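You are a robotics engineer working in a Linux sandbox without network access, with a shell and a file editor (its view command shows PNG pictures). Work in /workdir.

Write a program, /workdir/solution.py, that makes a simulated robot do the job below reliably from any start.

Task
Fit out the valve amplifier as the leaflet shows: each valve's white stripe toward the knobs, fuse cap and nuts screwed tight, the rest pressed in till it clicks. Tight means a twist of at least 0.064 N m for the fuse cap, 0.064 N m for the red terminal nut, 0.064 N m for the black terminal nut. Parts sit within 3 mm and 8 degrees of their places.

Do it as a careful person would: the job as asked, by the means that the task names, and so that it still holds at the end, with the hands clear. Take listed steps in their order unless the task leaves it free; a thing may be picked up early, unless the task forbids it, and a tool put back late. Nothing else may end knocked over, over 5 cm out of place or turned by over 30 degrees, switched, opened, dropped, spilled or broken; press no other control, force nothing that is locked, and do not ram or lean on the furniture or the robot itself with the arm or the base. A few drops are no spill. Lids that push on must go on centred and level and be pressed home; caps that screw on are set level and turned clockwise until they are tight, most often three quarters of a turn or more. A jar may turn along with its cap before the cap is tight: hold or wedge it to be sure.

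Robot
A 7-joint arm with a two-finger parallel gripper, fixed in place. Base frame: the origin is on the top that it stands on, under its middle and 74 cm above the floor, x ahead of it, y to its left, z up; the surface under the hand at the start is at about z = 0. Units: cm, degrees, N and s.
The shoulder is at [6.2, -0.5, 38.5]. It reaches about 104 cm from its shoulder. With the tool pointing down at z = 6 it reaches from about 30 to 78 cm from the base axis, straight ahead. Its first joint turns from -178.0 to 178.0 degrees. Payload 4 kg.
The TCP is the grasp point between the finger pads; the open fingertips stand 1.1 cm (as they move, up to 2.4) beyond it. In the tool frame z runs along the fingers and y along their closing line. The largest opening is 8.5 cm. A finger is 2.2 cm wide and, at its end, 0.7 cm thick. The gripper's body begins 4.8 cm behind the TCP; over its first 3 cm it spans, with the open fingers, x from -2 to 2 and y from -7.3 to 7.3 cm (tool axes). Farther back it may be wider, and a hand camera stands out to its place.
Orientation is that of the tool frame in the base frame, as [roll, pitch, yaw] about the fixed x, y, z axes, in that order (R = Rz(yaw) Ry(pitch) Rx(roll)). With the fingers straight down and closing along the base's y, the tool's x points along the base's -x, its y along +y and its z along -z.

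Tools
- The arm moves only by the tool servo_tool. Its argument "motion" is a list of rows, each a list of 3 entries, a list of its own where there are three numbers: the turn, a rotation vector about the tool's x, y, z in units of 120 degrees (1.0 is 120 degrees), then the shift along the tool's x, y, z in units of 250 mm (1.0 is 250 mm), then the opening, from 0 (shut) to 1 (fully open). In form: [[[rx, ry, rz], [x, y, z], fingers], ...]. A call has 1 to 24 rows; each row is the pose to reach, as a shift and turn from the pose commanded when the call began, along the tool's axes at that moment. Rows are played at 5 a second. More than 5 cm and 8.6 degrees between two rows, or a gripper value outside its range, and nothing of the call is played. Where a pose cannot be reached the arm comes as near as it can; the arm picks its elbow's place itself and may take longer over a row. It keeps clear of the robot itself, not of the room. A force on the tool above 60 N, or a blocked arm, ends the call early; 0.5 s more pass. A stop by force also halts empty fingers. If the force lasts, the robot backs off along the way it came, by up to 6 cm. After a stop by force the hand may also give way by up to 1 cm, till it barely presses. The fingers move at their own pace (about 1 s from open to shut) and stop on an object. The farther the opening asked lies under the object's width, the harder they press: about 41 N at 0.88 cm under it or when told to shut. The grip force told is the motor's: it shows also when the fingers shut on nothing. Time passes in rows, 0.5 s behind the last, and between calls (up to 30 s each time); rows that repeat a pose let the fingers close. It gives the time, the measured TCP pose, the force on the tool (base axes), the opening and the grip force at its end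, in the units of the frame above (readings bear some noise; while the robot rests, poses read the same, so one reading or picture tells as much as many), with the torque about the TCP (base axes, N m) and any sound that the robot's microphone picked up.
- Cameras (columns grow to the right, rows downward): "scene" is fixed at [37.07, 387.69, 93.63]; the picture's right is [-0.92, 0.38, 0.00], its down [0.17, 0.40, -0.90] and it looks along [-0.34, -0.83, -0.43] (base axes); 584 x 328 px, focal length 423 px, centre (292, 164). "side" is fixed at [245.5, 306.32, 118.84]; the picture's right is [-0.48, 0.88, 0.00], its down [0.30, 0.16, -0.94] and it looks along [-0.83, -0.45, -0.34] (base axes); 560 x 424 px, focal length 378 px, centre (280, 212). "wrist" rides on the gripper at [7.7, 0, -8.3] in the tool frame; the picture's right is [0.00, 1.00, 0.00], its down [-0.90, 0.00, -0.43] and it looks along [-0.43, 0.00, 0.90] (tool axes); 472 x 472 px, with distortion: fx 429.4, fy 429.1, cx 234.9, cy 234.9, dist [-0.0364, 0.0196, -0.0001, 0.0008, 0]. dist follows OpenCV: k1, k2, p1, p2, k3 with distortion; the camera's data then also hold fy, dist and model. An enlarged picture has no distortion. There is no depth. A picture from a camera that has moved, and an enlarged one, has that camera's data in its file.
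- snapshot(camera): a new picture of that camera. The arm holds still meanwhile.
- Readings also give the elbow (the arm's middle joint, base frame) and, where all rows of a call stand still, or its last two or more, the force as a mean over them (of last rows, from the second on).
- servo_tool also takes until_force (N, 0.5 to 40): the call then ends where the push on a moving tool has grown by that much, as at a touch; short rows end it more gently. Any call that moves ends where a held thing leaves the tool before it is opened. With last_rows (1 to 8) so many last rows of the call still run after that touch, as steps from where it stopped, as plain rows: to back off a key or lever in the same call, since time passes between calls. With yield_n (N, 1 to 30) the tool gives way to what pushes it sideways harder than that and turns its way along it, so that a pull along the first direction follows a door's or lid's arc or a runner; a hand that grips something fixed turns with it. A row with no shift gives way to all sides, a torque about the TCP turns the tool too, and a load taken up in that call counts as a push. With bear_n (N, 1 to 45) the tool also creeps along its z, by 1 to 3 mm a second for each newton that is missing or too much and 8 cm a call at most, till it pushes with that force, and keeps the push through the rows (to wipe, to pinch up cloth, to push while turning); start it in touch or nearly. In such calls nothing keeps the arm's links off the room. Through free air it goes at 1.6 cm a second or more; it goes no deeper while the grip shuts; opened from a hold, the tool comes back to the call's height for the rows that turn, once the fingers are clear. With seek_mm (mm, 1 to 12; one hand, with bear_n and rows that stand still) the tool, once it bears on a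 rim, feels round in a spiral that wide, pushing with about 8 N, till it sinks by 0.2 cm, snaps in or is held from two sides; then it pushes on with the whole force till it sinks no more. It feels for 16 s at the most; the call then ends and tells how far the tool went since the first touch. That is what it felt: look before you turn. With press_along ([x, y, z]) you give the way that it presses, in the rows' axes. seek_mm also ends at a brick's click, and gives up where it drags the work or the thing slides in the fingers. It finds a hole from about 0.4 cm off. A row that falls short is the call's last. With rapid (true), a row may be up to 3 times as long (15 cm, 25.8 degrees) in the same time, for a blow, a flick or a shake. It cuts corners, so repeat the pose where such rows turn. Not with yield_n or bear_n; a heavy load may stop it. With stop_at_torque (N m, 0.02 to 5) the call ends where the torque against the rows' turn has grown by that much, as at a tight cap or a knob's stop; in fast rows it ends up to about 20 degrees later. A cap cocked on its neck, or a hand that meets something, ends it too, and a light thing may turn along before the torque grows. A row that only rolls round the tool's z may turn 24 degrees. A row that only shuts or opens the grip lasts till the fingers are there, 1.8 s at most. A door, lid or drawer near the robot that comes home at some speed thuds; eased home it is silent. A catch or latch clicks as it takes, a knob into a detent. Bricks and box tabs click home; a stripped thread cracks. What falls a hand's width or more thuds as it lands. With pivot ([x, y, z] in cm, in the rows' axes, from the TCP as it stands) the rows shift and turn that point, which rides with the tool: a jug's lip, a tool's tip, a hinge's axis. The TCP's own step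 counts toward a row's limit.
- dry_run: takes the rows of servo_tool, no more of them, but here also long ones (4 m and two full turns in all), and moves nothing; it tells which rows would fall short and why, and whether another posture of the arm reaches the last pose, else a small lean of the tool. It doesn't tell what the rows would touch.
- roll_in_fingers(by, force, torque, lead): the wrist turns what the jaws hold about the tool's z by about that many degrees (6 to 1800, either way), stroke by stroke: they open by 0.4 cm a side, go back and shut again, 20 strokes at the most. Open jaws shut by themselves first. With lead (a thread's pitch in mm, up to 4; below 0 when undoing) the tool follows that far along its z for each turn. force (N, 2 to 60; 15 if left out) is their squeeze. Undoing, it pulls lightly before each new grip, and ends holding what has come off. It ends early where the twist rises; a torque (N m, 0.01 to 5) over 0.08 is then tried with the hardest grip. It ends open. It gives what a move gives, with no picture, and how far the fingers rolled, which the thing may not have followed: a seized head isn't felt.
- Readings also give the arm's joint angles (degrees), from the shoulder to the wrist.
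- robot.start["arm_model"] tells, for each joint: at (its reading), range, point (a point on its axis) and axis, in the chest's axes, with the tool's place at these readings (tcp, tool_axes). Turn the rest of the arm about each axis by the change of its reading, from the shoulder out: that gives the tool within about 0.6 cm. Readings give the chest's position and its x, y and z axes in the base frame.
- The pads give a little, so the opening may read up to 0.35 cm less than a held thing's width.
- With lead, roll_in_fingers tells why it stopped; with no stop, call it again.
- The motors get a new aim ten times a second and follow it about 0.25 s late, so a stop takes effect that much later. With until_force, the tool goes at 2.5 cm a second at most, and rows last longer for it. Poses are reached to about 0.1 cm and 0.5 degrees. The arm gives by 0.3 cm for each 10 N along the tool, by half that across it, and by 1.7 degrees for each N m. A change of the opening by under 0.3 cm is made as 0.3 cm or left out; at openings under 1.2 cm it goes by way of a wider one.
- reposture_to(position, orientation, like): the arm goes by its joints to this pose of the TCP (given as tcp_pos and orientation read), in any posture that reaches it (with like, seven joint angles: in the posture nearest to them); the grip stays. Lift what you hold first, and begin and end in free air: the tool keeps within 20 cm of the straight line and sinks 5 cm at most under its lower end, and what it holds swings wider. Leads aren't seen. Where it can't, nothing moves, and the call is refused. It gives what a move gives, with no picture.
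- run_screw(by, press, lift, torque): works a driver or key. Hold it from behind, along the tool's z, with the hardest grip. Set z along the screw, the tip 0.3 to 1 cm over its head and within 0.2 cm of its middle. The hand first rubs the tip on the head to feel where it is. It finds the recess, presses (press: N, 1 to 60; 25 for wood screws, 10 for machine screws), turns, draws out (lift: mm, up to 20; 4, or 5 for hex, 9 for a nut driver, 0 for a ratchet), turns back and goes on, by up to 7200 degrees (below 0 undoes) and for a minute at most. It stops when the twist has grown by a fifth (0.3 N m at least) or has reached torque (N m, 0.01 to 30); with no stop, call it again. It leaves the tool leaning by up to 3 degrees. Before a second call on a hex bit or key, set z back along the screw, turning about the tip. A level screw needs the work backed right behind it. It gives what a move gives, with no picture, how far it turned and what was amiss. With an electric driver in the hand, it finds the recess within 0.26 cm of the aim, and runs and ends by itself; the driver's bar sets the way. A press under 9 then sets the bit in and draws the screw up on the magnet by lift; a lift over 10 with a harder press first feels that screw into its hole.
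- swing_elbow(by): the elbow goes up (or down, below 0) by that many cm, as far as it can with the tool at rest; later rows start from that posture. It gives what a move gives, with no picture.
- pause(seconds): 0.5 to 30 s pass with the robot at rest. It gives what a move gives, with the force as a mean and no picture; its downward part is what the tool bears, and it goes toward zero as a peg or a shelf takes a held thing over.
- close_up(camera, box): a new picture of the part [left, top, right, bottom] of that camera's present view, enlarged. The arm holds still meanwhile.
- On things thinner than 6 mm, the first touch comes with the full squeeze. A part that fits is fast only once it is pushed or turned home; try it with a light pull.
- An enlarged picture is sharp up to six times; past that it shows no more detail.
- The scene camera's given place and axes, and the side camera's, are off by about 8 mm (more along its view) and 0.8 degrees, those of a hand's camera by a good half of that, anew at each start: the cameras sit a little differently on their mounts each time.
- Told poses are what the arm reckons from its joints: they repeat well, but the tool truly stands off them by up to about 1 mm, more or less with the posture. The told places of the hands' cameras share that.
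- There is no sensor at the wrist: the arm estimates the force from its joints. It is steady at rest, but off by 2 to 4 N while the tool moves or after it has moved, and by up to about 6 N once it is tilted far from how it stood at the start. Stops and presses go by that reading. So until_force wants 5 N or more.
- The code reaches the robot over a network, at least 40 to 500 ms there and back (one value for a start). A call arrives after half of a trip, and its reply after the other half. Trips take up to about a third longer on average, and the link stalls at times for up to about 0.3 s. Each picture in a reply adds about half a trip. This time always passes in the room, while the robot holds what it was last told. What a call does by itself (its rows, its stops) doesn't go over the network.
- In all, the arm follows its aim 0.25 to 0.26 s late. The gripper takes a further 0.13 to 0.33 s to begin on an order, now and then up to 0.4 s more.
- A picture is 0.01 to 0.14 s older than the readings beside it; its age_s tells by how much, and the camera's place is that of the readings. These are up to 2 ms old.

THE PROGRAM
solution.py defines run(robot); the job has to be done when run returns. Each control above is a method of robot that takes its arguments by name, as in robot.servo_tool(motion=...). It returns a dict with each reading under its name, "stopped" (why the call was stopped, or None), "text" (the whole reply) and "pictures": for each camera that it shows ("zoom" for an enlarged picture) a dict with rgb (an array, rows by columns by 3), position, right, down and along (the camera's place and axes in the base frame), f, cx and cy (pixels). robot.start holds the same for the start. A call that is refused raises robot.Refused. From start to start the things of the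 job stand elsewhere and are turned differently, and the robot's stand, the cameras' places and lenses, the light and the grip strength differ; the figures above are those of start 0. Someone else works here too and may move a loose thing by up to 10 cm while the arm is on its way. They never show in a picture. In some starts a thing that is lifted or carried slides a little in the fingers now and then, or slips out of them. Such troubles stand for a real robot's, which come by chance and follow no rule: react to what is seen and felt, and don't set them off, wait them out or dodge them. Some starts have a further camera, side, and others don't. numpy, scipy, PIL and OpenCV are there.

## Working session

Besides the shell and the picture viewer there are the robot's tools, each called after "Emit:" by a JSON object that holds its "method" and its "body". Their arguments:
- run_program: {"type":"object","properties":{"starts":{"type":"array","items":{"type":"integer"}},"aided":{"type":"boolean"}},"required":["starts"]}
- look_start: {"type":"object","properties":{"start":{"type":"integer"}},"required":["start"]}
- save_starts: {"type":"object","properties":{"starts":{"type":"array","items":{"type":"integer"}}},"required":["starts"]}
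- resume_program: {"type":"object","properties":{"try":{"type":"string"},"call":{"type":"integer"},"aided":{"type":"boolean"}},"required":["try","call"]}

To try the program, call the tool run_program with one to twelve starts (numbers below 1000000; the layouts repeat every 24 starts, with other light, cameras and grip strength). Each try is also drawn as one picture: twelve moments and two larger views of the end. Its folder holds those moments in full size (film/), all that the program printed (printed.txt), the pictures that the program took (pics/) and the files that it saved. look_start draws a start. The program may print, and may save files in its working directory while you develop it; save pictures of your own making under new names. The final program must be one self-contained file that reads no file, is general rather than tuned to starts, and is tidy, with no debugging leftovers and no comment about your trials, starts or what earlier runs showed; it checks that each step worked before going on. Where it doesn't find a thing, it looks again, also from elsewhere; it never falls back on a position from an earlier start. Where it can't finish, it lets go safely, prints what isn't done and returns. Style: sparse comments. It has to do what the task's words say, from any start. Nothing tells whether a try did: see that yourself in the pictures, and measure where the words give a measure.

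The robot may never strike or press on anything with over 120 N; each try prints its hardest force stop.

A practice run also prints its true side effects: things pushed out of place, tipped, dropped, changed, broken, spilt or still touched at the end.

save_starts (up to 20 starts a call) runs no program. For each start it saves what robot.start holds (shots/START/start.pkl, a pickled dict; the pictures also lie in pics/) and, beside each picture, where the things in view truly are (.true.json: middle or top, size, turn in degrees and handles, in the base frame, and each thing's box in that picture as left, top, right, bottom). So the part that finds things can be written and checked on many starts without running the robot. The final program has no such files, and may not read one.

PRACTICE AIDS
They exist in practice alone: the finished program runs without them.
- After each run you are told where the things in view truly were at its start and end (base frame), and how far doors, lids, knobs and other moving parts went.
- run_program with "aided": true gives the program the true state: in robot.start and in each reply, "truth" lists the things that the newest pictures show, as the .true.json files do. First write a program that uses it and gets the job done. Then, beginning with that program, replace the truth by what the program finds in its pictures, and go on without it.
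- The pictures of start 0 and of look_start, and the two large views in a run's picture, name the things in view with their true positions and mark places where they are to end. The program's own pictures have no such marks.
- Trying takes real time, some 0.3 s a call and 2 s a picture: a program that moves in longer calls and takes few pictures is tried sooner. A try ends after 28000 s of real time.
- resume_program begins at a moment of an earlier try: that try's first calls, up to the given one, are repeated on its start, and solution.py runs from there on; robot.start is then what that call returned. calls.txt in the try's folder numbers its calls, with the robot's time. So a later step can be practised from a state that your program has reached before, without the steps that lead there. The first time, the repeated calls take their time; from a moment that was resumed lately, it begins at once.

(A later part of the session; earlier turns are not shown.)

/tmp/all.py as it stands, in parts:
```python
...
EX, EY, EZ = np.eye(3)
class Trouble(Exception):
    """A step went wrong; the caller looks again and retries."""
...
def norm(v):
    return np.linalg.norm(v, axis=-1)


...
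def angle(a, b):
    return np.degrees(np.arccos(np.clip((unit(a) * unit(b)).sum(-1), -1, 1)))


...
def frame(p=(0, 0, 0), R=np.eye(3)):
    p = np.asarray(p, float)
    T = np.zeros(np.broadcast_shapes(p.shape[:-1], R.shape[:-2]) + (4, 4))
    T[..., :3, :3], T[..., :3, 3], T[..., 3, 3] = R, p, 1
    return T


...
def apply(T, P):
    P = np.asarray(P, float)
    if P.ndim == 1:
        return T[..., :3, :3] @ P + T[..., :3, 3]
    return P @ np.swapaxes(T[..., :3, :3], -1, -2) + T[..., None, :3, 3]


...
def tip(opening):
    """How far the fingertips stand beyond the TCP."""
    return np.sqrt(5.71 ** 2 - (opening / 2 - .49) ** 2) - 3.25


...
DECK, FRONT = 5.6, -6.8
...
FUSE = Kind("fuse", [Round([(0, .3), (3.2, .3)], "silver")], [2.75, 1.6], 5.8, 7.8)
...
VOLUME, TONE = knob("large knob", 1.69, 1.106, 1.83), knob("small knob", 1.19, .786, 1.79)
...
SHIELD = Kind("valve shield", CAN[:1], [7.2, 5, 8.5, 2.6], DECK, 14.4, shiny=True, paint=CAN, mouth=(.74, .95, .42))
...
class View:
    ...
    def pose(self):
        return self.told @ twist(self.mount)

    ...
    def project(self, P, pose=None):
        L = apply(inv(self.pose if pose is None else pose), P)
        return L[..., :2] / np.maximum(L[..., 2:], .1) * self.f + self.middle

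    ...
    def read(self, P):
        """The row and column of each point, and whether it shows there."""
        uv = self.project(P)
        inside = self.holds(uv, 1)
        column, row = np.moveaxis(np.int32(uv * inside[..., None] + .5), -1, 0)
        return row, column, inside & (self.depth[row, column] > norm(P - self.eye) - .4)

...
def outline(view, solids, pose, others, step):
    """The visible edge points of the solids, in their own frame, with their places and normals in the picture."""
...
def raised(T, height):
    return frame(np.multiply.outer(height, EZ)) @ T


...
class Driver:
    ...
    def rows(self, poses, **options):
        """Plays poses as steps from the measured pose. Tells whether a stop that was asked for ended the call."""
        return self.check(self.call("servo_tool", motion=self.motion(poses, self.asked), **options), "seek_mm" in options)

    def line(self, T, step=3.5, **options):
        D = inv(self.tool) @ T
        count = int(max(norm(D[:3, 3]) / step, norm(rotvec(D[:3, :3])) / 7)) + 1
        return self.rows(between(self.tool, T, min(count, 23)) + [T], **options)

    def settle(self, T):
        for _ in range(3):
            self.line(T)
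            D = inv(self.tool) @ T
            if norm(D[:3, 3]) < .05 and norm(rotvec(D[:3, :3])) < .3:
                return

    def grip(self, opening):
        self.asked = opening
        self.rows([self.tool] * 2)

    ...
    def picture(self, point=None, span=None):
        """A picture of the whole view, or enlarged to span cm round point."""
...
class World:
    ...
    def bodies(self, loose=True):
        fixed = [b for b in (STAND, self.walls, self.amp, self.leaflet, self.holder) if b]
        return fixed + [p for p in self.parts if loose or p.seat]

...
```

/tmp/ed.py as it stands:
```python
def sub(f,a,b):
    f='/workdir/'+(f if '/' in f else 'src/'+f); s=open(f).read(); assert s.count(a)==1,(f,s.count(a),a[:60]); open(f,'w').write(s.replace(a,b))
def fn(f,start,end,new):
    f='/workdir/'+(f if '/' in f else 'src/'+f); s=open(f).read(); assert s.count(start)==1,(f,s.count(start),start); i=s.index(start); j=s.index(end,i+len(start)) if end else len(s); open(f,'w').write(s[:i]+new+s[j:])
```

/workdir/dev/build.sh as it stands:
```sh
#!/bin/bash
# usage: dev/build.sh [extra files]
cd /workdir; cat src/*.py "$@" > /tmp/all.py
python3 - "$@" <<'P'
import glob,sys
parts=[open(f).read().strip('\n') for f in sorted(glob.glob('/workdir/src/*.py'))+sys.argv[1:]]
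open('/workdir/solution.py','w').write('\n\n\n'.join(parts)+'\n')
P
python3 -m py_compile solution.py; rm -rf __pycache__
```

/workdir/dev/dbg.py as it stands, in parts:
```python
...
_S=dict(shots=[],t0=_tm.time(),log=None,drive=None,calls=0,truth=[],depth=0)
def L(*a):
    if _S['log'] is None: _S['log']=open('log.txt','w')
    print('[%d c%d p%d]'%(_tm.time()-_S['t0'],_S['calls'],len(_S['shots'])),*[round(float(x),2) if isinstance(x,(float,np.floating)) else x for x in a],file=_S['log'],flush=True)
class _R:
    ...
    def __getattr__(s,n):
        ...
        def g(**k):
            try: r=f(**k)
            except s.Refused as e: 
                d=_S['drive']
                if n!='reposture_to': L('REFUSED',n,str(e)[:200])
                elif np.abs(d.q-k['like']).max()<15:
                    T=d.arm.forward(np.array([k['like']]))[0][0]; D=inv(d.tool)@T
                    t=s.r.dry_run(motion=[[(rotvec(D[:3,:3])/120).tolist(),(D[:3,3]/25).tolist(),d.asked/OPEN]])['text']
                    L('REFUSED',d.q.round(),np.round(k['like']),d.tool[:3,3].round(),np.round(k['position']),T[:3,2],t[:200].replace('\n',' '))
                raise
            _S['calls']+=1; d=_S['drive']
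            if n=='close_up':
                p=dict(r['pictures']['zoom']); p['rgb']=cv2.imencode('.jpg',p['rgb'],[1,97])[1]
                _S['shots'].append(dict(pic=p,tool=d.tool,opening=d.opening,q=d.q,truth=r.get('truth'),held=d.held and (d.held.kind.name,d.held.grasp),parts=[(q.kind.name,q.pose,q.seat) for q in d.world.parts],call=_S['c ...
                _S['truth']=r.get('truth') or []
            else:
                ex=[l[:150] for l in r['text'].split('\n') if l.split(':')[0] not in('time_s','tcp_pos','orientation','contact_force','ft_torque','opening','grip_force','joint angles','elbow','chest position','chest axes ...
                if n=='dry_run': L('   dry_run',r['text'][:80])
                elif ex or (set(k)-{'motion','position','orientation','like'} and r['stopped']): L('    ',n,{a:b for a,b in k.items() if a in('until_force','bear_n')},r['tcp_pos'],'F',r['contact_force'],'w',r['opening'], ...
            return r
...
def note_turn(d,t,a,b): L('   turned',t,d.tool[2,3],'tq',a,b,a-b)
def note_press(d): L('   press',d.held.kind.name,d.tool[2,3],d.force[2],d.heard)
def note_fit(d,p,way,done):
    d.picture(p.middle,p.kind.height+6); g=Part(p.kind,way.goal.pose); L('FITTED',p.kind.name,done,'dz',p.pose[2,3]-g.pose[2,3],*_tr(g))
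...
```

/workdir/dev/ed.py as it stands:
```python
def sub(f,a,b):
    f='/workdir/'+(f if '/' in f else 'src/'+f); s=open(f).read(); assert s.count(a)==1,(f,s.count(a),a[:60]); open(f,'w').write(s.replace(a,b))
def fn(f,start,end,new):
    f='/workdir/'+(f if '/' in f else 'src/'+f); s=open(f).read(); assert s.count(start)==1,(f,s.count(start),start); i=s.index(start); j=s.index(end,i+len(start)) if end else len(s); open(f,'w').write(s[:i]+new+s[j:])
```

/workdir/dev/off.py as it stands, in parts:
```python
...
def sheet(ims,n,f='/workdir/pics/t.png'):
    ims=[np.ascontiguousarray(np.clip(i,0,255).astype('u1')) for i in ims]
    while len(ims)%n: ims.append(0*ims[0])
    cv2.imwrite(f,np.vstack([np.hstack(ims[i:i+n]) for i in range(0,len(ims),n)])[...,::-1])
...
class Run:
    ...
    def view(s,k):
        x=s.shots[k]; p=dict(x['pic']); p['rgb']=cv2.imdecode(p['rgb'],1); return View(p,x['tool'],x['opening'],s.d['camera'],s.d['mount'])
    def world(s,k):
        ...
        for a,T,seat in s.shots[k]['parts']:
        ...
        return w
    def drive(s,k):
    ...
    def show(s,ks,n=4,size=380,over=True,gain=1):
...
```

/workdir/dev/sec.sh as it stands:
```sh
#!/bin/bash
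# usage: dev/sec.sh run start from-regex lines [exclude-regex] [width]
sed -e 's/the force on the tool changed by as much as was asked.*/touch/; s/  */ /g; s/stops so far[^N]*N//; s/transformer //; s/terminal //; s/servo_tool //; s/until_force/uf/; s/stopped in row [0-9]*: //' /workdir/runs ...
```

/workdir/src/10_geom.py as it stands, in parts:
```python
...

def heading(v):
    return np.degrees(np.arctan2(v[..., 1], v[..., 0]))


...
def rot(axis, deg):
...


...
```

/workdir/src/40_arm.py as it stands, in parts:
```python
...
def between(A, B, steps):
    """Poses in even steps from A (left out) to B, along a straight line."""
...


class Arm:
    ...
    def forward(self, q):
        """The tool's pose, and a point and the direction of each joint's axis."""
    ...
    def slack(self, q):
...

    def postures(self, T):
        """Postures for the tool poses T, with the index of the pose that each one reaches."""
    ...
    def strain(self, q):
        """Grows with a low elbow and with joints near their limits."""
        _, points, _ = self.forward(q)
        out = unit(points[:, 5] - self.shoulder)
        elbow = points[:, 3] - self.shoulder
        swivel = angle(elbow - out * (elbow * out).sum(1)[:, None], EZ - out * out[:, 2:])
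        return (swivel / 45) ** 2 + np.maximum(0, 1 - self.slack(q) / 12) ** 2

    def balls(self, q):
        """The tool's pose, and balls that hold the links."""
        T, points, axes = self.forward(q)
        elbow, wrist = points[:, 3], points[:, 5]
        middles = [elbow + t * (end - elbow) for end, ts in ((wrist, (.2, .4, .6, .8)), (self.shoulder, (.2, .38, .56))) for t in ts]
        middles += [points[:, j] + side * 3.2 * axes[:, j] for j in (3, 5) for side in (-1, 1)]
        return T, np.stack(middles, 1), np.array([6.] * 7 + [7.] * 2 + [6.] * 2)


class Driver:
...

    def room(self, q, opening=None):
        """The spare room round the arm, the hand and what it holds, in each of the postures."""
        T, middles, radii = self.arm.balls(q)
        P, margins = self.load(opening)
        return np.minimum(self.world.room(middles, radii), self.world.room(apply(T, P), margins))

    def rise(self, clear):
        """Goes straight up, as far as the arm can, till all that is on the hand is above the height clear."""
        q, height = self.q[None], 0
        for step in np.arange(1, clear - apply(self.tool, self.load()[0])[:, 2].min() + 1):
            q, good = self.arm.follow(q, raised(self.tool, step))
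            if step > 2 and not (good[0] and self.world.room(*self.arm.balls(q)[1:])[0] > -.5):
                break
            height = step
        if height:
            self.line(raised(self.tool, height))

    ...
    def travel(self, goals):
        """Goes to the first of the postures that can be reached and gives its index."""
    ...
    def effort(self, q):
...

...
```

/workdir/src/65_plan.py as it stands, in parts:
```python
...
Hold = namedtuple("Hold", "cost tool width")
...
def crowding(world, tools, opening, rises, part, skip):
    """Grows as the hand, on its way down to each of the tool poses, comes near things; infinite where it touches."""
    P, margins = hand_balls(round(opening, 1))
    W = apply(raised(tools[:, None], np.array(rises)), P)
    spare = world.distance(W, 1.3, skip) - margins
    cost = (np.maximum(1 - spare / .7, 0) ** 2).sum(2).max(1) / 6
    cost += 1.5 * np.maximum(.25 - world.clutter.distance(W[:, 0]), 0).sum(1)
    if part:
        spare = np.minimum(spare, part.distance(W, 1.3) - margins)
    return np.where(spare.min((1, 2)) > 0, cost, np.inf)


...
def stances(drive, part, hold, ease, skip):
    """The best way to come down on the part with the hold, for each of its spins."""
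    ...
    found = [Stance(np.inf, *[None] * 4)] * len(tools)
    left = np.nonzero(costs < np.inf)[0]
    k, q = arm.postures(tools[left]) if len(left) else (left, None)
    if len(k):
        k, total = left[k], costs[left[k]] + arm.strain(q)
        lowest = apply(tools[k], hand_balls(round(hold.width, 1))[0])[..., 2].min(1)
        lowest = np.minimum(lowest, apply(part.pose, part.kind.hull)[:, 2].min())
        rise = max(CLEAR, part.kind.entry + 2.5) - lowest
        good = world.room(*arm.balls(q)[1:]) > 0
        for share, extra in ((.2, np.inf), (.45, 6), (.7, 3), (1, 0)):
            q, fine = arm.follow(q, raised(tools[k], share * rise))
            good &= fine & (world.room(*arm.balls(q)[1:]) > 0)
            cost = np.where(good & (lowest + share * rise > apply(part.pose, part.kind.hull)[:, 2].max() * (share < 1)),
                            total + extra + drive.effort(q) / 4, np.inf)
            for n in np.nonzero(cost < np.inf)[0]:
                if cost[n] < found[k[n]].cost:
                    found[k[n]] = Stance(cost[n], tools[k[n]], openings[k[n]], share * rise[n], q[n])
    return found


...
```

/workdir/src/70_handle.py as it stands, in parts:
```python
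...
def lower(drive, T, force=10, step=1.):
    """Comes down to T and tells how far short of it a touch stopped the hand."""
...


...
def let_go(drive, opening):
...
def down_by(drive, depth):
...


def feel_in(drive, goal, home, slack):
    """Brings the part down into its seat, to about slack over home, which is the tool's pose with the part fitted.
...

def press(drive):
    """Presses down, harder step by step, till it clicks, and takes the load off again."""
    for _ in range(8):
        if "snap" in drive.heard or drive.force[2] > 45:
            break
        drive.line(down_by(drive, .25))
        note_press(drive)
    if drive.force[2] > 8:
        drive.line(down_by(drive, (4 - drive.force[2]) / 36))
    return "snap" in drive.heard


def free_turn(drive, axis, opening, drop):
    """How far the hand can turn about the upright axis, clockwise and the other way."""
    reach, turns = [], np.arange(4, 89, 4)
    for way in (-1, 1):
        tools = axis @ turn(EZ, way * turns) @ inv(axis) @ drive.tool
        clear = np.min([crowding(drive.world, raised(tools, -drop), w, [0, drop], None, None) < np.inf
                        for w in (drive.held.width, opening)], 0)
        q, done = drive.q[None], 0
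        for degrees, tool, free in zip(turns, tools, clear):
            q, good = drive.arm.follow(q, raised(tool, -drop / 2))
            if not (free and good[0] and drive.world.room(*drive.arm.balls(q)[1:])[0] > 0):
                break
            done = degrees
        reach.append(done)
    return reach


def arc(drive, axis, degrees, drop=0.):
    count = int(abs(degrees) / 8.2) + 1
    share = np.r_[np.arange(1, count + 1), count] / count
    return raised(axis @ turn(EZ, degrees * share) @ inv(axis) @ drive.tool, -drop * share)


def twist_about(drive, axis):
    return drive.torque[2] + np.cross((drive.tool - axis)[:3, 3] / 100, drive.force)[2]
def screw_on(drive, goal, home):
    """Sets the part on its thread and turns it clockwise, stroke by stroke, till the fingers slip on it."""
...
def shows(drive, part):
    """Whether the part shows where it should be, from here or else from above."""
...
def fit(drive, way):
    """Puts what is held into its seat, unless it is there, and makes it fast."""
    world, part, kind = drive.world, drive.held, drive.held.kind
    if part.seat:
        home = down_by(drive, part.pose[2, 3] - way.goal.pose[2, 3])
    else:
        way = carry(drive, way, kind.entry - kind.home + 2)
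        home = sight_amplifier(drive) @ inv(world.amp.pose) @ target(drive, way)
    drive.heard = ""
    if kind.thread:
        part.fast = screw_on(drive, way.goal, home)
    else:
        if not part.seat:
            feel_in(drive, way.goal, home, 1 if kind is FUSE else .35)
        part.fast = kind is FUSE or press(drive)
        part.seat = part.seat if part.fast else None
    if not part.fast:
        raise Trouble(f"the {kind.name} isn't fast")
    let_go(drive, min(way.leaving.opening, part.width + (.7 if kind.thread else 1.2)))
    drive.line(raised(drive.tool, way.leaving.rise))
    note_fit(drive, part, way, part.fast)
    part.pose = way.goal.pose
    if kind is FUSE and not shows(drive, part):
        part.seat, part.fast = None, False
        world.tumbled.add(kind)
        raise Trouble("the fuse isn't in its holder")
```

```bash
cd /workdir; python3 - <<'E'
exec(open('dev/ed.py').read())
sub('dev/dbg.py',"                if n=='dry_run': L(","                hp=[l for l in r['text'].split('\\n') if 'hardest' in l]\n                if hp!=_S.get('hp') and hp: _S['hp']=hp; L('  HP',*[h[:120] for h in hp])\n                if n=='dry_run': L(")
E
cat > /tmp/x.py <<'E'
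RESUME=('030_start51',266)
def work(d):
    w=d.world; part=[p for p in w.parts if p.kind is VOLUME][0]
    part.pose=w.amp.pose@frame((-3.3,FRONT,6.0)); part.seat=(-3.3,FRONT)
    d.grip(5); d.line(raised(d.tool,4)); d.grip(0)
    R=d.tool[:3,:3]; lean=angle(R[:,2],-EZ); L('lean',lean,d.opening)
    edge=np.array([1.1*np.sign(-R[2,0]),0,tip(0)])
    top=apply(part.pose,EZ*1.83); T=frame(top,R)@frame(-edge)
    d.settle(raised(T,.8)); d.picture(top,10)
    for step in (.04,.1,.25,.5):
        d.settle(raised(T,.5)); L('start',step,d.force)
        d.rows([raised(T,.5-step*k) for k in range(1,min(24,int(1.5/step))+1)],until_force=7); L('touch',d.tool[2,3]-T[2,3],d.force)
        if step==.04:
            for k in range(7):
                P=d.tool; d.rows([raised(P,-.05*j) for j in (1,2,3,4,5,5,5)]); L('  ramp',d.tool[:3,3]-T[:3,3],d.force,d.heard)
                if d.force[2]>38: break
            d.picture(top,10)
    d.settle(raised(T,.3)); d.rows([d.tool]*10,bear_n=40,press_along=(-d.tool[2,:3]).tolist()); L('bear',d.tool[:3,3]-T[:3,3],d.force)
    d.settle(raised(T,.3)); d.rows([d.tool]*24,bear_n=45,press_along=(-d.tool[2,:3]).tolist()); L('bear',d.tool[:3,3]-T[:3,3],d.force)
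    d.settle(raised(T,1.)); d.rows([raised(T,1-.1*k) for k in range(1,25)],until_force=40); L('uf40',d.tool[:3,3]-T[:3,3],d.force)
    d.settle(raised(T,.5)); d.line(raised(T,-.3),5); L('hit',d.tool[:3,3]-T[:3,3],d.force)
    d.line(raised(T,8))
E
dev/build.sh dev/dbg.py /tmp/x.py
```

```text
(no output)
```

Emit:
{"method": "resume_program", "body": {"try": "030_start51", "call": 293, "aided": true}}

```text
start 51: the program ran to its end; ended at 819 s after 44 calls; force stops 0; side effects: gb tip tipped; gb tip was pushed out of place; picture: runs/031_start51/film.png
truly, at the start (base frame, cm): fuse middle [47.1, 5.5, 1.6], turned -135.0 degrees; transformer cover middle [18.4, -33.7, 2.9], turned 142.0 degrees; small valve middle [59.1, -1.9, 1.4], turned 178.0 degrees; small valve middle [44.1, -13.2, 1.4], turned -31.0 degrees; valve shield middle [21.6, 14.5, 2.1], turned 44.0 degrees; valve shield middle [42.1, 20.9, 2.1], turned -162.0 degrees; medium valve middle [53.1, 19.6, 1.8], turned -75.0 degrees; large valve middle [70.5, -5.8, 2.0], turned -163.0 degrees; large valve middle [36.4, 29.8, 2.0], turned 98.0 degrees; valve holder middle [54.4, 7.8, 0.8], turned -135.0 degrees; switch tip middle [59.7, 22.9, 0.9], turned -135.0 degrees; thumb wheel middle [64.7, 18.0, 0.4], turned -135.0 degrees; thumb wheel middle [68.9, 13.8, 0.4], turned -135.0 degrees; orange knob middle [55.4, 27.1, 0.8], turned -135.0 degrees; cap nut middle [63.8, 27.0, 0.8], turned -135.0 degrees; tailpiece middle [70.9, 19.9, 0.6], turned -135.0 degrees
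truly, at the end (base frame, cm): transformer cover middle [18.4, -33.7, 2.9], turned 142.0 degrees; lamp lens middle [39.0, -18.0, 0.8], turned 161.0 degrees; small valve middle [59.1, -1.9, 1.4], turned 178.0 degrees; small valve middle [44.1, -13.2, 1.4], turned -31.0 degrees; valve shield middle [21.6, 14.5, 2.1], turned 44.0 degrees; valve shield middle [18.7, -17.5, 10.5], turned 179.0 degrees; medium valve middle [53.1, 19.5, 1.8], turned -76.0 degrees; large valve middle [70.5, -5.8, 2.0], turned -163.0 degrees; large valve middle [36.4, 29.8, 2.1], turned 98.0 degrees; amplifier chassis middle [28.3, -8.5, 5.3], turned -135.0 degrees; leaflet middle [47.6, -27.8, 13.3], turned -135.0 degrees; valve holder middle [54.5, 7.8, 0.8], turned -135.0 degrees
Not done: transformer cover, transformer cover, capacitor, capacitor, fuse, fuse cap, black terminal nut, lamp lens, large knob, small knob, small valve, small valve, valve shield, medium valve, large valve, large valve
```

```bash
cd /workdir; sed 's/the force on the tool changed by as much as was asked.*/touch/; s/  */ /g' runs/031_start51/log.txt | cut -c1-200
```

```text
[353 c269 p0] lean 10.2 0.0
[355 c272 p1] start 0.04 [ 3.2 -1.1 0.2]
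[358 c273 p1] touch -0.38 [ 3.1 -0.3 0.1]
[360 c274 p1] ramp [-0.01 -0.01 -0.62] [ 3.6 -1.2 -0.7] 
[361 c275 p1] ramp [-0.04 0.01 -0.85] [ 2.3 -1.3 0.5] 
[362 c276 p1] ramp [-0.03 0. -0.87] [ 2.6 -0.2 11.2] 
[364 c277 p1] ramp [-0.04 0. -0.88] [ 2.5 -0.8 18.6] 
[366 c278 p1] ramp [-0.05 0. -0.89] [ 2.7 -0.1 29.6] 
[368 c279 p1] ramp [-0.06 0.01 -0.89] [ 3.4 -0.1 36.6] 
[369 c280 p1] ramp [-0.07 0.01 -0.9 ] [ 4. -0.3 48.4] 
[373 c284 p2] start 0.1 [ 3.3 -0.2 -0.1]
[375 c285 p2] touch -0.9 [ 5.2 -2. 5. ]
[376 c288 p2] start 0.25 [ 2.2 -2.8 1.8]
[378 c289 p2] touch -0.86 [ 3.4 -2.4 5.1]
[380 c292 p2] start 0.5 [ 3.1 -0.4 -0.8]
[381 c293 p2] servo_tool {'until_force': 7} [25.16, -1.32, 9.56] F [3.3, -2.6, 1.0] w 0.0 stopped in row 3: touch
[381 c293 p2] touch -0.87 [ 3.3 -2.6 1. ]
[385 c297 p2] bear [-0.04 0. -0.92] [ 2.6 -2.6 37.5]
[391 c301 p2] bear [-0.06 0. -0.91] [ 3.9 -3.5 47.3]
[396 c305 p2] uf40 [ 0. 0.09 -0.91] [ 4. -0.7 17.6]
[398 c308 p2] hit [-0.03 0.02 -0.26] [ 4.3 -1.8 0.3]
[400 c310 p2] END
```

```bash
cd /workdir; export OMP_NUM_THREADS=1; python3 - <<'E'
exec(open('dev/off.py').read())
r=Run('031_start51'); r.show([0,1],2,380,over=False)
E
grep -n "hardest" runs/0[23]*/log.txt | head -3 | cut -c1-330; sed -n 270,294p runs/030_start51/calls.txt | tr '\n' ';' | cut -c1-600;  dev/sec.sh 030 51 "c266 " 14 "stripe" 140
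```

```text
runs/023_start0/log.txt:252:[1439 c751 p109]      servo_tool {} [14.59, -13.7, 9.61] F [-4.4, -3.2, 0.6] w 1.87 the upper arm leant on something, up to 66 N hardest press of base, trunk or arm so far: 65 N stops so far: 1 stopped in row 4: the arm was blocked (upper arm on something outside); the commanded pose is now the measur
runs/023_start0/log.txt:254:[1441 c752 p109]      servo_tool {} [14.79, -13.46, 10.86] F [2.6, -1.6, -24.5] w 1.87 the upper arm leant on something, up to 37 N hardest press of base, trunk or arm so far: 65 N stops so far: 1
runs/023_start0/log.txt:257:[1445 c754 p110]      reposture_to {} [14.66, -13.47, 10.64] F [-3.5, -1.5, -19.9] w 1.87 the upper arm leant on something, up to 39 N hardest press of base, trunk or arm so far: 65 N stops so far: 2 stopped: the arm was blocked; the commanded pose is now the measured one
270 688.7 s close_up;271 695.7 s reposture_to;272 696.0 s close_up;273 703.2 s servo_tool;274 709.7 s reposture_to;275 715.4 s servo_tool;276 715.6 s close_up;277 717.1 s servo_tool;278 718.2 s servo_tool;279 720.0 s servo_tool;280 721.1 s servo_tool;281 722.2 s servo_tool;282 723.4 s servo_tool;283 725.3 s servo_tool;284 725.5 s close_up;285 727.4 s servo_tool;286 732.3 s reposture_to;287 735.0 s servo_tool;288 735.2 s close_up;289 736.5 s close_up;290 737.9 s servo_tool;291 739.0 s servo_tool;292 740.1 s servo_tool;293 742.0 s servo_tool;294 743.1 s servo_tool;
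[c266 p80] STEP large knob (-3.3, -6.8)
[c272 p82] refit large knob 0.5 share 0.93 err [-0.06 -0.02 0.07] tilt 1.0 0 yaw -0.0 -76.0
[c272 p82] refit large knob 0.15 share 0.89 err [-0.07 -0.02 0.05] tilt 0.0 0 yaw -0.0 -76.0
[c272 p82] refit large knob 0.5 share 0.93 err [-0.06 -0.02 0.07] tilt 1.0 0 yaw -0.0 -76.0
[c272 p82] refit large knob 0.15 share 0.89 err [-0.07 -0.02 0.05] tilt 0.0 0 yaw -0.0 -76.0
[c272 p82] refit large knob 0.5 share 0.21 err [-0.08 -0.12 1.06] tilt 95.5 0 yaw 176.3 -76.0
[c272 p82] refit large knob 0.15 share 0.2 err [-0.1 -0.05 0.79] tilt 90.0 0 yaw -94.9 -76.0
[c272 p82] refit large knob 0.5 share 0.26 err [-0.09 -0.14 0.19] tilt 94.3 0 yaw -145.4 -76.0
[c272 p82] refit large knob 0.5 share 0.33 err [-0.07 -0.07 -0.01] tilt 98.5 0 yaw -117.4 -76.0
[c272 p82] refit large knob 0.5 share 0.23 err [-0.08 -0.1 -0.04] tilt 92.4 0 yaw -96.9 -76.0
[c272 p82] refit large knob 0.5 share 0.32 err [-0.05 -0.01 0.06] tilt 97.2 0 yaw -64.5 -76.0
[c272 p82] refit large knob 0.5 share 0.3 err [-0.01 -0.13 0.22] tilt 94.1 0 yaw -33.8 -76.0
[c272 p82] refit small knob 0.5 share 0.27 err [0.02 9.47 0.29] tilt 0.0 0 yaw -0.0 51.0
[c272 p82] refit small knob 0.15 share 0.21 err [-0.06 9.57 0.02] tilt 0.0 0 yaw -0.0 51.0
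```

View /workdir/pics/t.png

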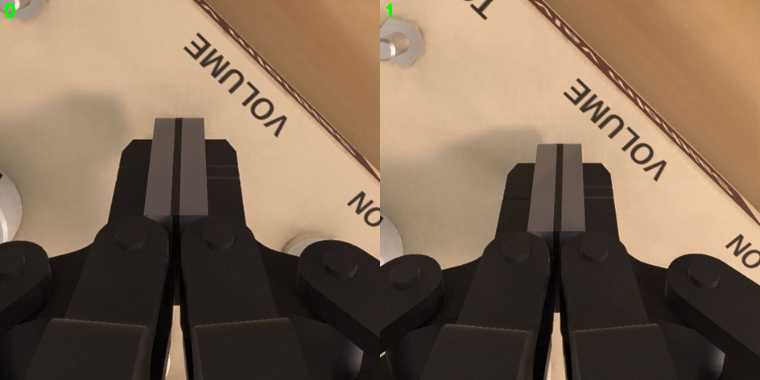

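View /workdir/runs/031_start51/film.png

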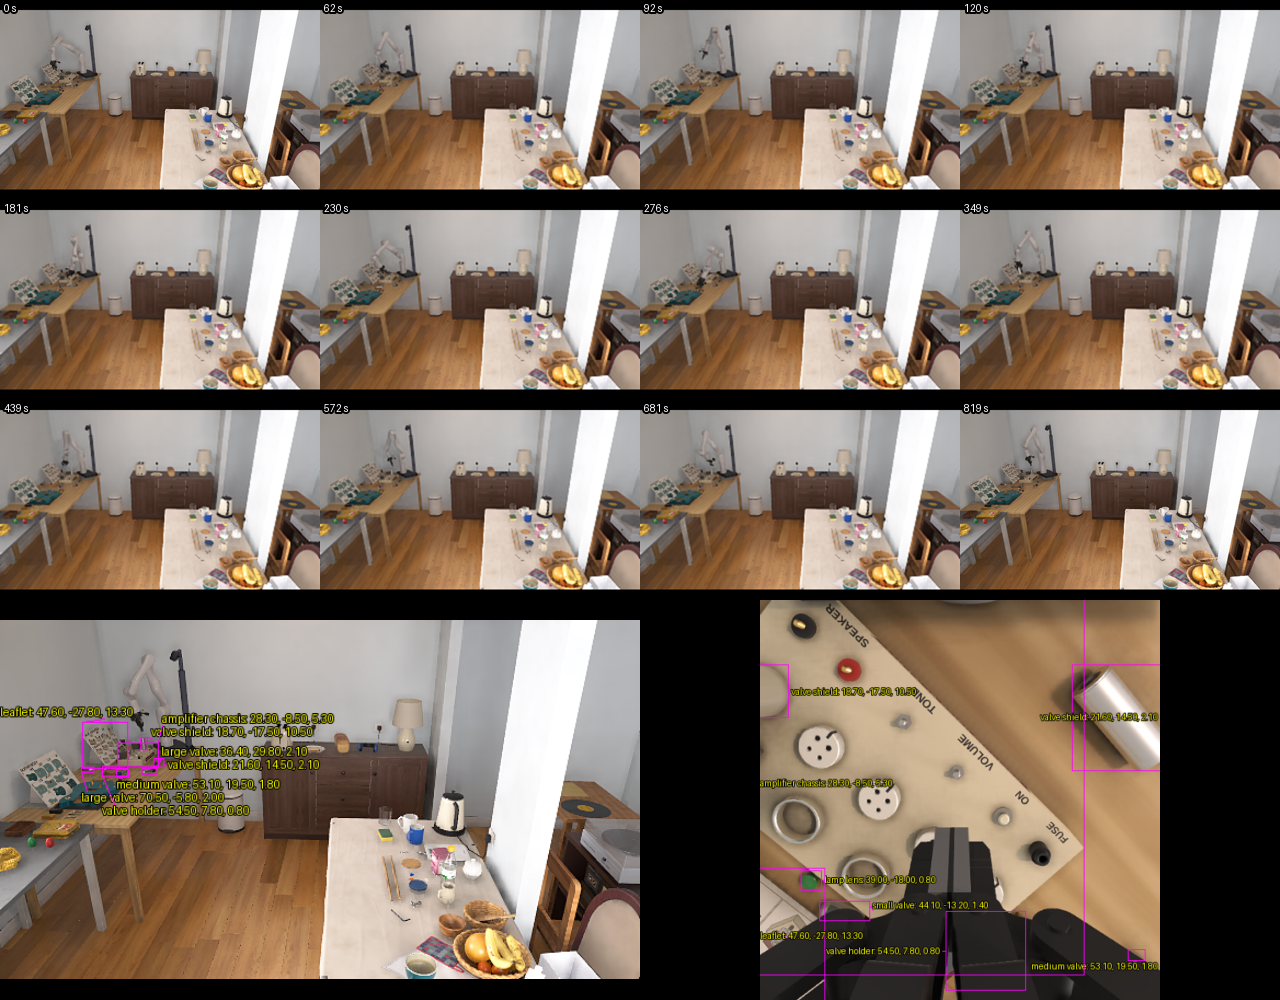

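```bash
cd /workdir; sed -n 288,298p runs/031_start51/calls.txt | tr '\n' ';'; echo; ls runs/031_start51 runs/031_start51/film; grep -E "DROP|TROUBLE" runs/030_start51/log.txt | head -8 | cut -c1-140
```

```text
288 735.3 s close_up;289 736.5 s close_up;290 737.9 s servo_tool;291 739.0 s servo_tool;292 740.2 s servo_tool;293 741.9 s servo_tool;294 743.6 s servo_tool;295 745.0 s servo_tool;296 746.9 s servo_tool;297 748.1 s servo_tool;298 748.3 s close_up;
runs/031_start51:
calls.txt
data.pkl
film
film.png
log.txt
pics
printed.txt
solution.py

runs/031_start51/film:
00_0s.png
01_62s.png
02_92s.png
03_120s.png
04_181s.png
05_230s.png
06_276s.png
07_349s.png
08_439s.png
09_572s.png
10_681s.png
11_819s.png
[167 c77 p30] DROP valve shield [-32.96  -9.78  21.21]
[169 c79 p30] TROUBLE the valve shield slipped out
[326 c165 p47] DROP red terminal nut [28.56 18.98 17.79]
[328 c167 p47] TROUBLE the red terminal nut slipped out
[436 c223 p61] DROP large knob [34.38  6.   16.41]
[438 c225 p61] TROUBLE the large knob slipped out
[557 c300 p86] TROUBLE stopped in row 2: the force on the tool passed its limit at 121 N (the readings are from after the stop); the command
[577 c319 p87] TROUBLE stopped in row 2: the force on the tool passed its limit at 116 N (the readings are from after the stop); the command
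```

```bash
cd /workdir
python3 - <<'E'
exec(open('dev/ed.py').read())
fn('70_handle.py','def press(drive):','def free_turn(','''def press(drive):
    """Presses down, harder step by step, till it clicks or the hand slips, and takes the load off again."""
    for _ in range(12):
        before, load = drive.tool[2, 3], drive.force[2]
        if "snap" in drive.heard or load > 46:
            break
        drive.rows(between(drive.tool, down_by(drive, .2), 4) + [down_by(drive, .2)])
        note_press(drive)
        if load > 12 and before - drive.tool[2, 3] > .08:
            break
    if drive.force[2] > 8:
        drive.line(down_by(drive, (4 - drive.force[2]) / 36))
    return "snap" in drive.heard


def push_home(drive, part):
    """Presses on the top of a part in its seat, with the lowest edge of the fingertips over its axis."""
    kind, opening, options = part.kind, 2.6 * (part.kind is SHIELD), []
    for lean, spin in product((0, 9, -9, 18, -18, 27, -27, 36, -36), (0,) if kind.round else (0, 90)):
        if all(stance.cost > (lean / 15) ** 2 + 2 for stance in options):
            top = frame(EZ * (kind.height + .6), rot(EZ, spin) @ rot(EY, 180 + lean))
            options += stances(drive, part, Hold(0, top @ frame((1.1 * np.sign(lean), 0, -tip(opening))), opening), 15, None)
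    stance = min(options, key=lambda option: option.cost)
    if stance.cost == np.inf:
        return False
    drive.grip(opening)
    drive.travel([stance.posture])
    if lower(drive, raised(stance.tool, .3)) < .2:
        drive.settle(raised(stance.tool, .3))
        lower(drive, raised(stance.tool, -.7), 6, .1)
        press(drive)
    drive.line(raised(stance.tool, stance.rise))
    return "snap" in drive.heard


''')
fn('70_handle.py','    drive.heard = ""\n    if kind.thread:',None,'''    drive.heard = ""
    if kind.thread:
        if not screw_on(drive, way.goal, home):
            raise Trouble(f"the {kind.name} isn't tight")
    else:
        if not part.seat:
            feel_in(drive, way.goal, home, 1 if kind is FUSE else .35)
        # A short part could let the fingers slip down onto the deck.
        if kind.height > 4:
            press(drive)
    let_go(drive, min(way.leaving.opening, part.width + (.7 if kind.thread else 1.2)))
    drive.line(raised(drive.tool, way.leaving.rise))
    part.pose = way.goal.pose
    part.fast = shows(drive, part) if kind is FUSE else bool(kind.thread) or "snap" in drive.heard or push_home(drive, part)
    note_fit(drive, part, way, part.fast)
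    if not part.fast:
        part.seat = None
        world.tumbled.add(kind)
        raise Trouble(f"the {kind.name} isn't fast")
''')
sub('dev/dbg.py',"L('   press',d.held.kind.name,","L('   press',d.held and d.held.kind.name,")
# arm room
sub('40_arm.py','''        """Grows with a low elbow and with joints near their limits."""''','''        """Grows with a low elbow, with joints near their limits, and with a straight wrist, which swings the elbow."""''')
sub('40_arm.py',"return (swivel / 45) ** 2 + np.maximum(0, 1 - self.slack(q) / 12) ** 2","return (swivel / 45) ** 2 + near(self.slack(q), 12) + 2.5 * near(np.abs(q[:, 5]), 25)")
sub('40_arm.py','''        """The tool's pose, and balls that hold the links."""
        T, points, axes = self.forward(q)''','''        """Balls that hold the links."""
        _, points, axes = self.forward(q)''')
sub('40_arm.py',"return T, np.stack(middles, 1), np.array","return np.stack(middles, 1), np.array")
fn('40_arm.py','    def room(self, q, opening=None):','    def rise(','''    def arm_room(self, q):
        """The spare room round the links, up to 4 cm, in each of the postures."""
        middles, radii = self.arm.balls(q)
        return self.world.room(middles, radii + 2) + 2

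    def room(self, q, opening=None):
        """The spare room round the arm, the hand and what it holds, in each of the postures."""
        P, margins = self.load(opening)
        return np.minimum(self.arm_room(q), self.world.room(apply(self.arm.forward(q)[0], P), margins))

''')
sub('40_arm.py',"self.world.room(*self.arm.balls(q)[1:])[0] > -.5","self.arm_room(q)[0] > -.5")
sub('70_handle.py',"drive.world.room(*drive.arm.balls(q)[1:])[0] > 0","drive.arm_room(q)[0] > 0")
sub('65_plan.py',"        good = world.room(*arm.balls(q)[1:]) > 0\n","        good, spare = True, drive.arm_room(q)\n")
sub('65_plan.py','''            good &= fine & (world.room(*arm.balls(q)[1:]) > 0)
''','''            spare = np.minimum(spare, drive.arm_room(q))
            good &= fine & (spare > 0)
''')
sub('65_plan.py',"total + extra + drive.effort(q) / 4, np.inf)","total + extra + 4 * near(spare, 4) + drive.effort(q) / 4, np.inf)")
sub('65_plan.py',"cost = (np.maximum(1 - spare / .7, 0) ** 2).sum(2).max(1) / 6","cost = near(spare, .7).sum(2).max(1) / 6")
sub('10_geom.py','def heading(v):','''def near(gap, reach):
    """A cost that grows from 0 to 1 as a gap shrinks from reach to nothing."""
    return np.maximum(1 - gap / reach, 0) ** 2


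def heading(v):''')
E
grep -n "near\b" src/*.py | grep -v "near(" | cut -c1-120
```

```text
src/10_geom.py:174:        near, far = np.minimum(a, b).max(-1), np.maximum(a, b).min(-1)
src/10_geom.py:175:        return np.where((near < far) & (near > 0), near, np.inf)
src/10_geom.py:216:                near = within(L, s.centre, s.extent + reach)
src/10_geom.py:217:                if len(near):
src/10_geom.py:218:                    d[close[near]] = np.minimum(d[close[near]], s.distance(L[near]))
src/40_arm.py:71:        """Grows with a low elbow, with joints near their limits, and with a straight wrist, which swin
src/40_arm.py:187:            near, far = trees[n % 2], trees[1 - n % 2]
src/40_arm.py:188:            path = near[self.dice.integers(len(near))]
src/40_arm.py:191:                near.append(path + [step])
src/40_arm.py:194:                    yield (near[-1] + other[::-1])[::1 - n % 2 * 2]
src/60_find.py:28:        near = view.holds(view.project(middles), -2 * view.scale(middles)[:, None])
src/60_find.py:29:        if near.any():
src/60_find.py:30:            W = apply(poses[near], skin.points)
src/60_find.py:31:            N, back = skin.normals @ np.swapaxes(poses[near, :3, :3], 1, 2), unit(view.eye - W)
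src/60_find.py:37:            total[near] += (w * view.evidence[row, column, skin.paint]).sum(1)
src/60_find.py:38:            weight[near] += w.sum(1)
src/62_look.py:79:        near = (rise.argmax() + np.arange(-13, 14)) % 360
src/62_look.py:80:        weights = np.clip(white[near] - (core[near[13]] - .6 * rise.max()), 0, .3 * rise.max())
src/62_look.py:81:        return turns[near[13]] + np.average(np.arange(-13, 14), weights=weights), facing[near[13]]
src/62_look.py:130:    near = [p for p in world.parts if not p.seat and p.kind in (kind, LOOKALIKES.get(kind)) and norm(
src/62_look.py:131:    part = min(near, key=lambda p: norm(p.middle - guess.middle), default=guess)
src/62_look.py:132:    if near:
src/62_look.py:137:    if share < (.3 if near else .55):
src/65_plan.py:30:    """Grows as the hand, on its way down to each of the tool poses, comes near things; infinite where
```

```bash
cd /workdir; sed -i 's/def near(gap/def pinch(gap/' src/10_geom.py; sed -i 's/\bnear(/pinch(/g' src/40_arm.py src/65_plan.py; grep -n "pinch" src/*.py | wc -l; grep -l "grip on the fuse failed" runs/030*/log.txt; for f in $(grep -l "grip on the fuse failed" runs/030*/log.txt); do grep -B6 -A2 -m1 "grip on the fuse failed" $f | cut -c1-170; done; grep -c "has moved" runs/030*/log.txt
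```

```text
4
runs/030_start54/log.txt
[152 c78 p31] STEP fuse (-14, -6.8)
[159 c83 p33]    refit fuse 0.5 share 0.85 err [-0.04 -0.04  0.06] tilt 90.7 90 yaw -34.7 -124.0
[159 c83 p33]    refit fuse 0.15 share 0.86 err [-0.04 -0.06  0.03] tilt 90.0 90 yaw -123.2 -124.0
[159 c83 p33] EXAMINE fuse [45.9   5.02  0.3 ] score 0.67 err [-0.04 -0.06  0.03] tilt 90.0 90 yaw -123.2 -124.0 False
[171 c83 p33]  plan 11.6 goal [51.64 29.81  0.3 ] 90 hold [2.61 0.   2.75] lean 0/0 open 1.2 2.2
[182 c87 p34]    refit fuse 0.2 share 0.98 err [-0.02  0.    0.03] tilt 90.0 90 yaw -123.9 -124.0
[187 c95 p34] TROUBLE the grip on the fuse failed
[188 c96 p34]      servo_tool {} [45.01, 5.8, 9.07] F [1.4, -0.8, 1.1] w 0.0 stopped in row 3: the held thing left the tool; the commanded pose is now the measured one
[188 c96 p34] STEP fuse (-14, -6.8)
runs/030_start48/log.txt:3
runs/030_start49/log.txt:0
runs/030_start51/log.txt:0
runs/030_start53/log.txt:1
runs/030_start54/log.txt:0
runs/030_start56/log.txt:0
```

```bash
cd /workdir; for s in 48 53; do grep -B4 "has moved" runs/030_start$s/log.txt | grep -E "refit|plan|moved" | cut -c1-150| head -9; done; cat dev/tdet.py; cat dev/shade.py | head -30
```

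```text
[290 c187 p50]    refit small knob 0.15 share 0.36 err [-6.17 -1.48 -0.02] tilt 180.0 0 yaw -180.0 25.0
[292 c187 p50]  plan 8.7 goal [44.3  37.43  1.69] 90 hold [ 0.57  0.   -1.19] lean 29/59 open 2.2 2.2
[298 c192 p51]    refit large knob 0.2 share 0.0 [ 21.74 -30.56   0.89] 180.0
[298 c192 p51] TROUBLE the large knob has moved
[312 c199 p53]    refit small knob 0.15 share 0.31 err [-5.28 -1.89 -0.01] tilt 180.0 0 yaw -180.0 25.0
[314 c199 p53]  plan 8.8 goal [44.3  37.43  1.69] 90 hold [ 0.74  0.   -1.09] lean 30/59 open 2.2 2.2
[321 c204 p54]    refit large knob 0.2 share 0.0 [ 21.75 -30.53   0.89] 180.0
[321 c204 p54] TROUBLE the large knob has moved
[334 c211 p56]    refit small knob 0.15 share 0.28 err [-5.26 -1.88 -0.01] tilt 180.0 0 yaw 180.0 25.0
[147 c63 p28]    refit red terminal nut 0.15 share 1.0 err [-0.01 -0.05 -0.02] tilt 0.0 0 yaw 0.0 -154.0
[151 c63 p28]  plan 4.0 goal [24.23  5.02  6.11] 0 hold [-0.63  0.    2.87] lean 17/17 open 2.2 2.2
[159 c68 p29]    refit red terminal nut 0.2 share 0.0 [28.9  -9.29  0.88] 0.0
[159 c68 p29] TROUBLE the red terminal nut has moved
exec(open('/workdir/dev/off.py').read())
TP=pickle.load(open('/workdir/dev/truepose.pkl','rb'))
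if os.environ.get('OLD'):
    for k in SHADES: SHADES[k]=SHADES[k][:1]
for r in sys.argv[1:]:
    R=Run(r); n=int(r.split('start')[1])%24; w=R.world(0); w.parts=[]; w.holder=None
    N=next(i for i,s in enumerate(R.shots) if s['parts']); V=[R.view(k) for k in [0,1,2,*range(8,N)]]
    rate(w,V); find_holder(w,V); rescan(w,V,np.zeros(3),200); parts=[p for p in w.parts if p.kind is not FUSE]; o=[]; lo=[]
    for a,T in TP[n]:
        t=Part(K[a],T)
        if a=='fuse': continue
        c=[p for p in parts if p.kind is t.kind and norm(p.middle-t.middle)<1.2 and abs(min(p.tilt,180-p.tilt)-min(t.tilt,180-t.tilt))<15]
        if c: parts.remove(c[0]); lo.append((round(float(c[0].score),2),a[:9]))
        else: o.append(('MISS',a,t.middle.round().tolist()))
    print(r[4:],sorted(lo)[:1],o,[(p.kind.name,apply(inv(w.amp.pose),p.middle).round().tolist(),round(p.tilt),round(float(p.score),2)) for p in parts],flush=True)
exec(open('/workdir/dev/off.py').read())
TP=pickle.load(open('/workdir/dev/truepose.pkl','rb')); S={}
for r in glob.glob('/workdir/runs/023_*')+glob.glob('/workdir/runs/028_*'):
    if not os.path.exists(r+'/data.pkl'): continue
    R=Run(os.path.basename(r)+''); R.dir=r; R.d=pickle.load(open(r+'/data.pkl','rb')); R.shots=R.d['shots']; n=int(r.split('start')[1])%24; w=R.world(0); parts=[Part(K[a],T) for a,T in TP[n]]
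    for k in range(26):
        v=R.view(k); v.shut_out(w.bodies(False)); sh=v.shades()-w.wood
        plain=np.float32(norm(sh[...,1:]/[.07,.1])<1)+np.float32(1e-4)
        sm=cv2.GaussianBlur(cv2.resize(np.dstack([plain*sh[...,0]*(plain>.5),plain]),None,fx=.125,fy=.125,interpolation=cv2.INTER_AREA),(0,0),3*v.f/v.eye[2]/8)
        sh[...,0]-=cv2.resize(sm[...,0]/sm[...,1],(472,472))
        P=apply(w.amp.pose,lattice(np.arange(-16,16.1,1.3),np.arange(-9,9.1,1.3),DECK).reshape(-1,3)); P=P[Body(CHASSIS[1:],w.amp.pose).distance(P)>.6]
        r_,c_,s_=v.read(P); S.setdefault(('deck','deck','top'),[]).append(sh[r_[s_],c_[s_]])
        for p in parts:
            sk=p.kind.skin; W=apply(p.pose,sk.points); N=sk.normals@p.pose[:3,:3].T; r_,c_,s_=v.read(W); s_&=(N*unit(v.eye-W)).sum(1)>.55
            if not s_.any(): continue
            s_[s_]=~hidden(W[s_],v.eye,[q for q in parts if q is not p and norm(q.middle-p.middle)<15])
            for c in set(sk.paint):
                for nm,m in (('top',N[:,2]>.6),('side',N[:,2]<=.6)):
                    m=m&s_&(sk.paint==c); S.setdefault((COLOURS[c],p.kind.name.split()[-1],nm),[]).append(sh[r_[m],c_[m]])
S={k:np.vstack(v) for k,v in S.items()}; pickle.dump(S,open('/tmp/S.pkl','wb'))
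for k in sorted(S):
    if len(S[k])>200: q=np.percentile(S[k],[10,50,90],axis=0); print(*k,len(S[k]),*q.T)
```

```bash
cd /workdir; export OMP_NUM_THREADS=1; python3 - <<'E'
exec(open('dev/off.py').read())
ims=[]
for r,k in (('030_start48',50),('030_start53',28)):
    R=Run(r); R.show([k],1,380); ims.append(cv2.imread('pics/t.png')[...,::-1])
    v=R.view(k); w=R.world(k); p=min(w.parts,key=lambda p:norm(p.middle-v.tool[:3,3])); print(p.kind.name,p.middle,v.tool[:3,3],v.project(p.middle),len(outline(v,p.solids,p.pose,[],.1)[0]),[type(b).__name__ for b in w.bodies() if b is not p and len(outline(v,p.solids,p.pose,[b],.1)[0])<8])
sheet(ims,2)
E
```

```text
large knob [ 21.74 -30.56   0.89] [ 21.37 -30.9    4.84] [223.65 220.65] 195 ['Part']
red terminal nut [28.89 -9.35  0.88] [29.47 -9.45  5.03] [223.44 221.78] 124 []
```

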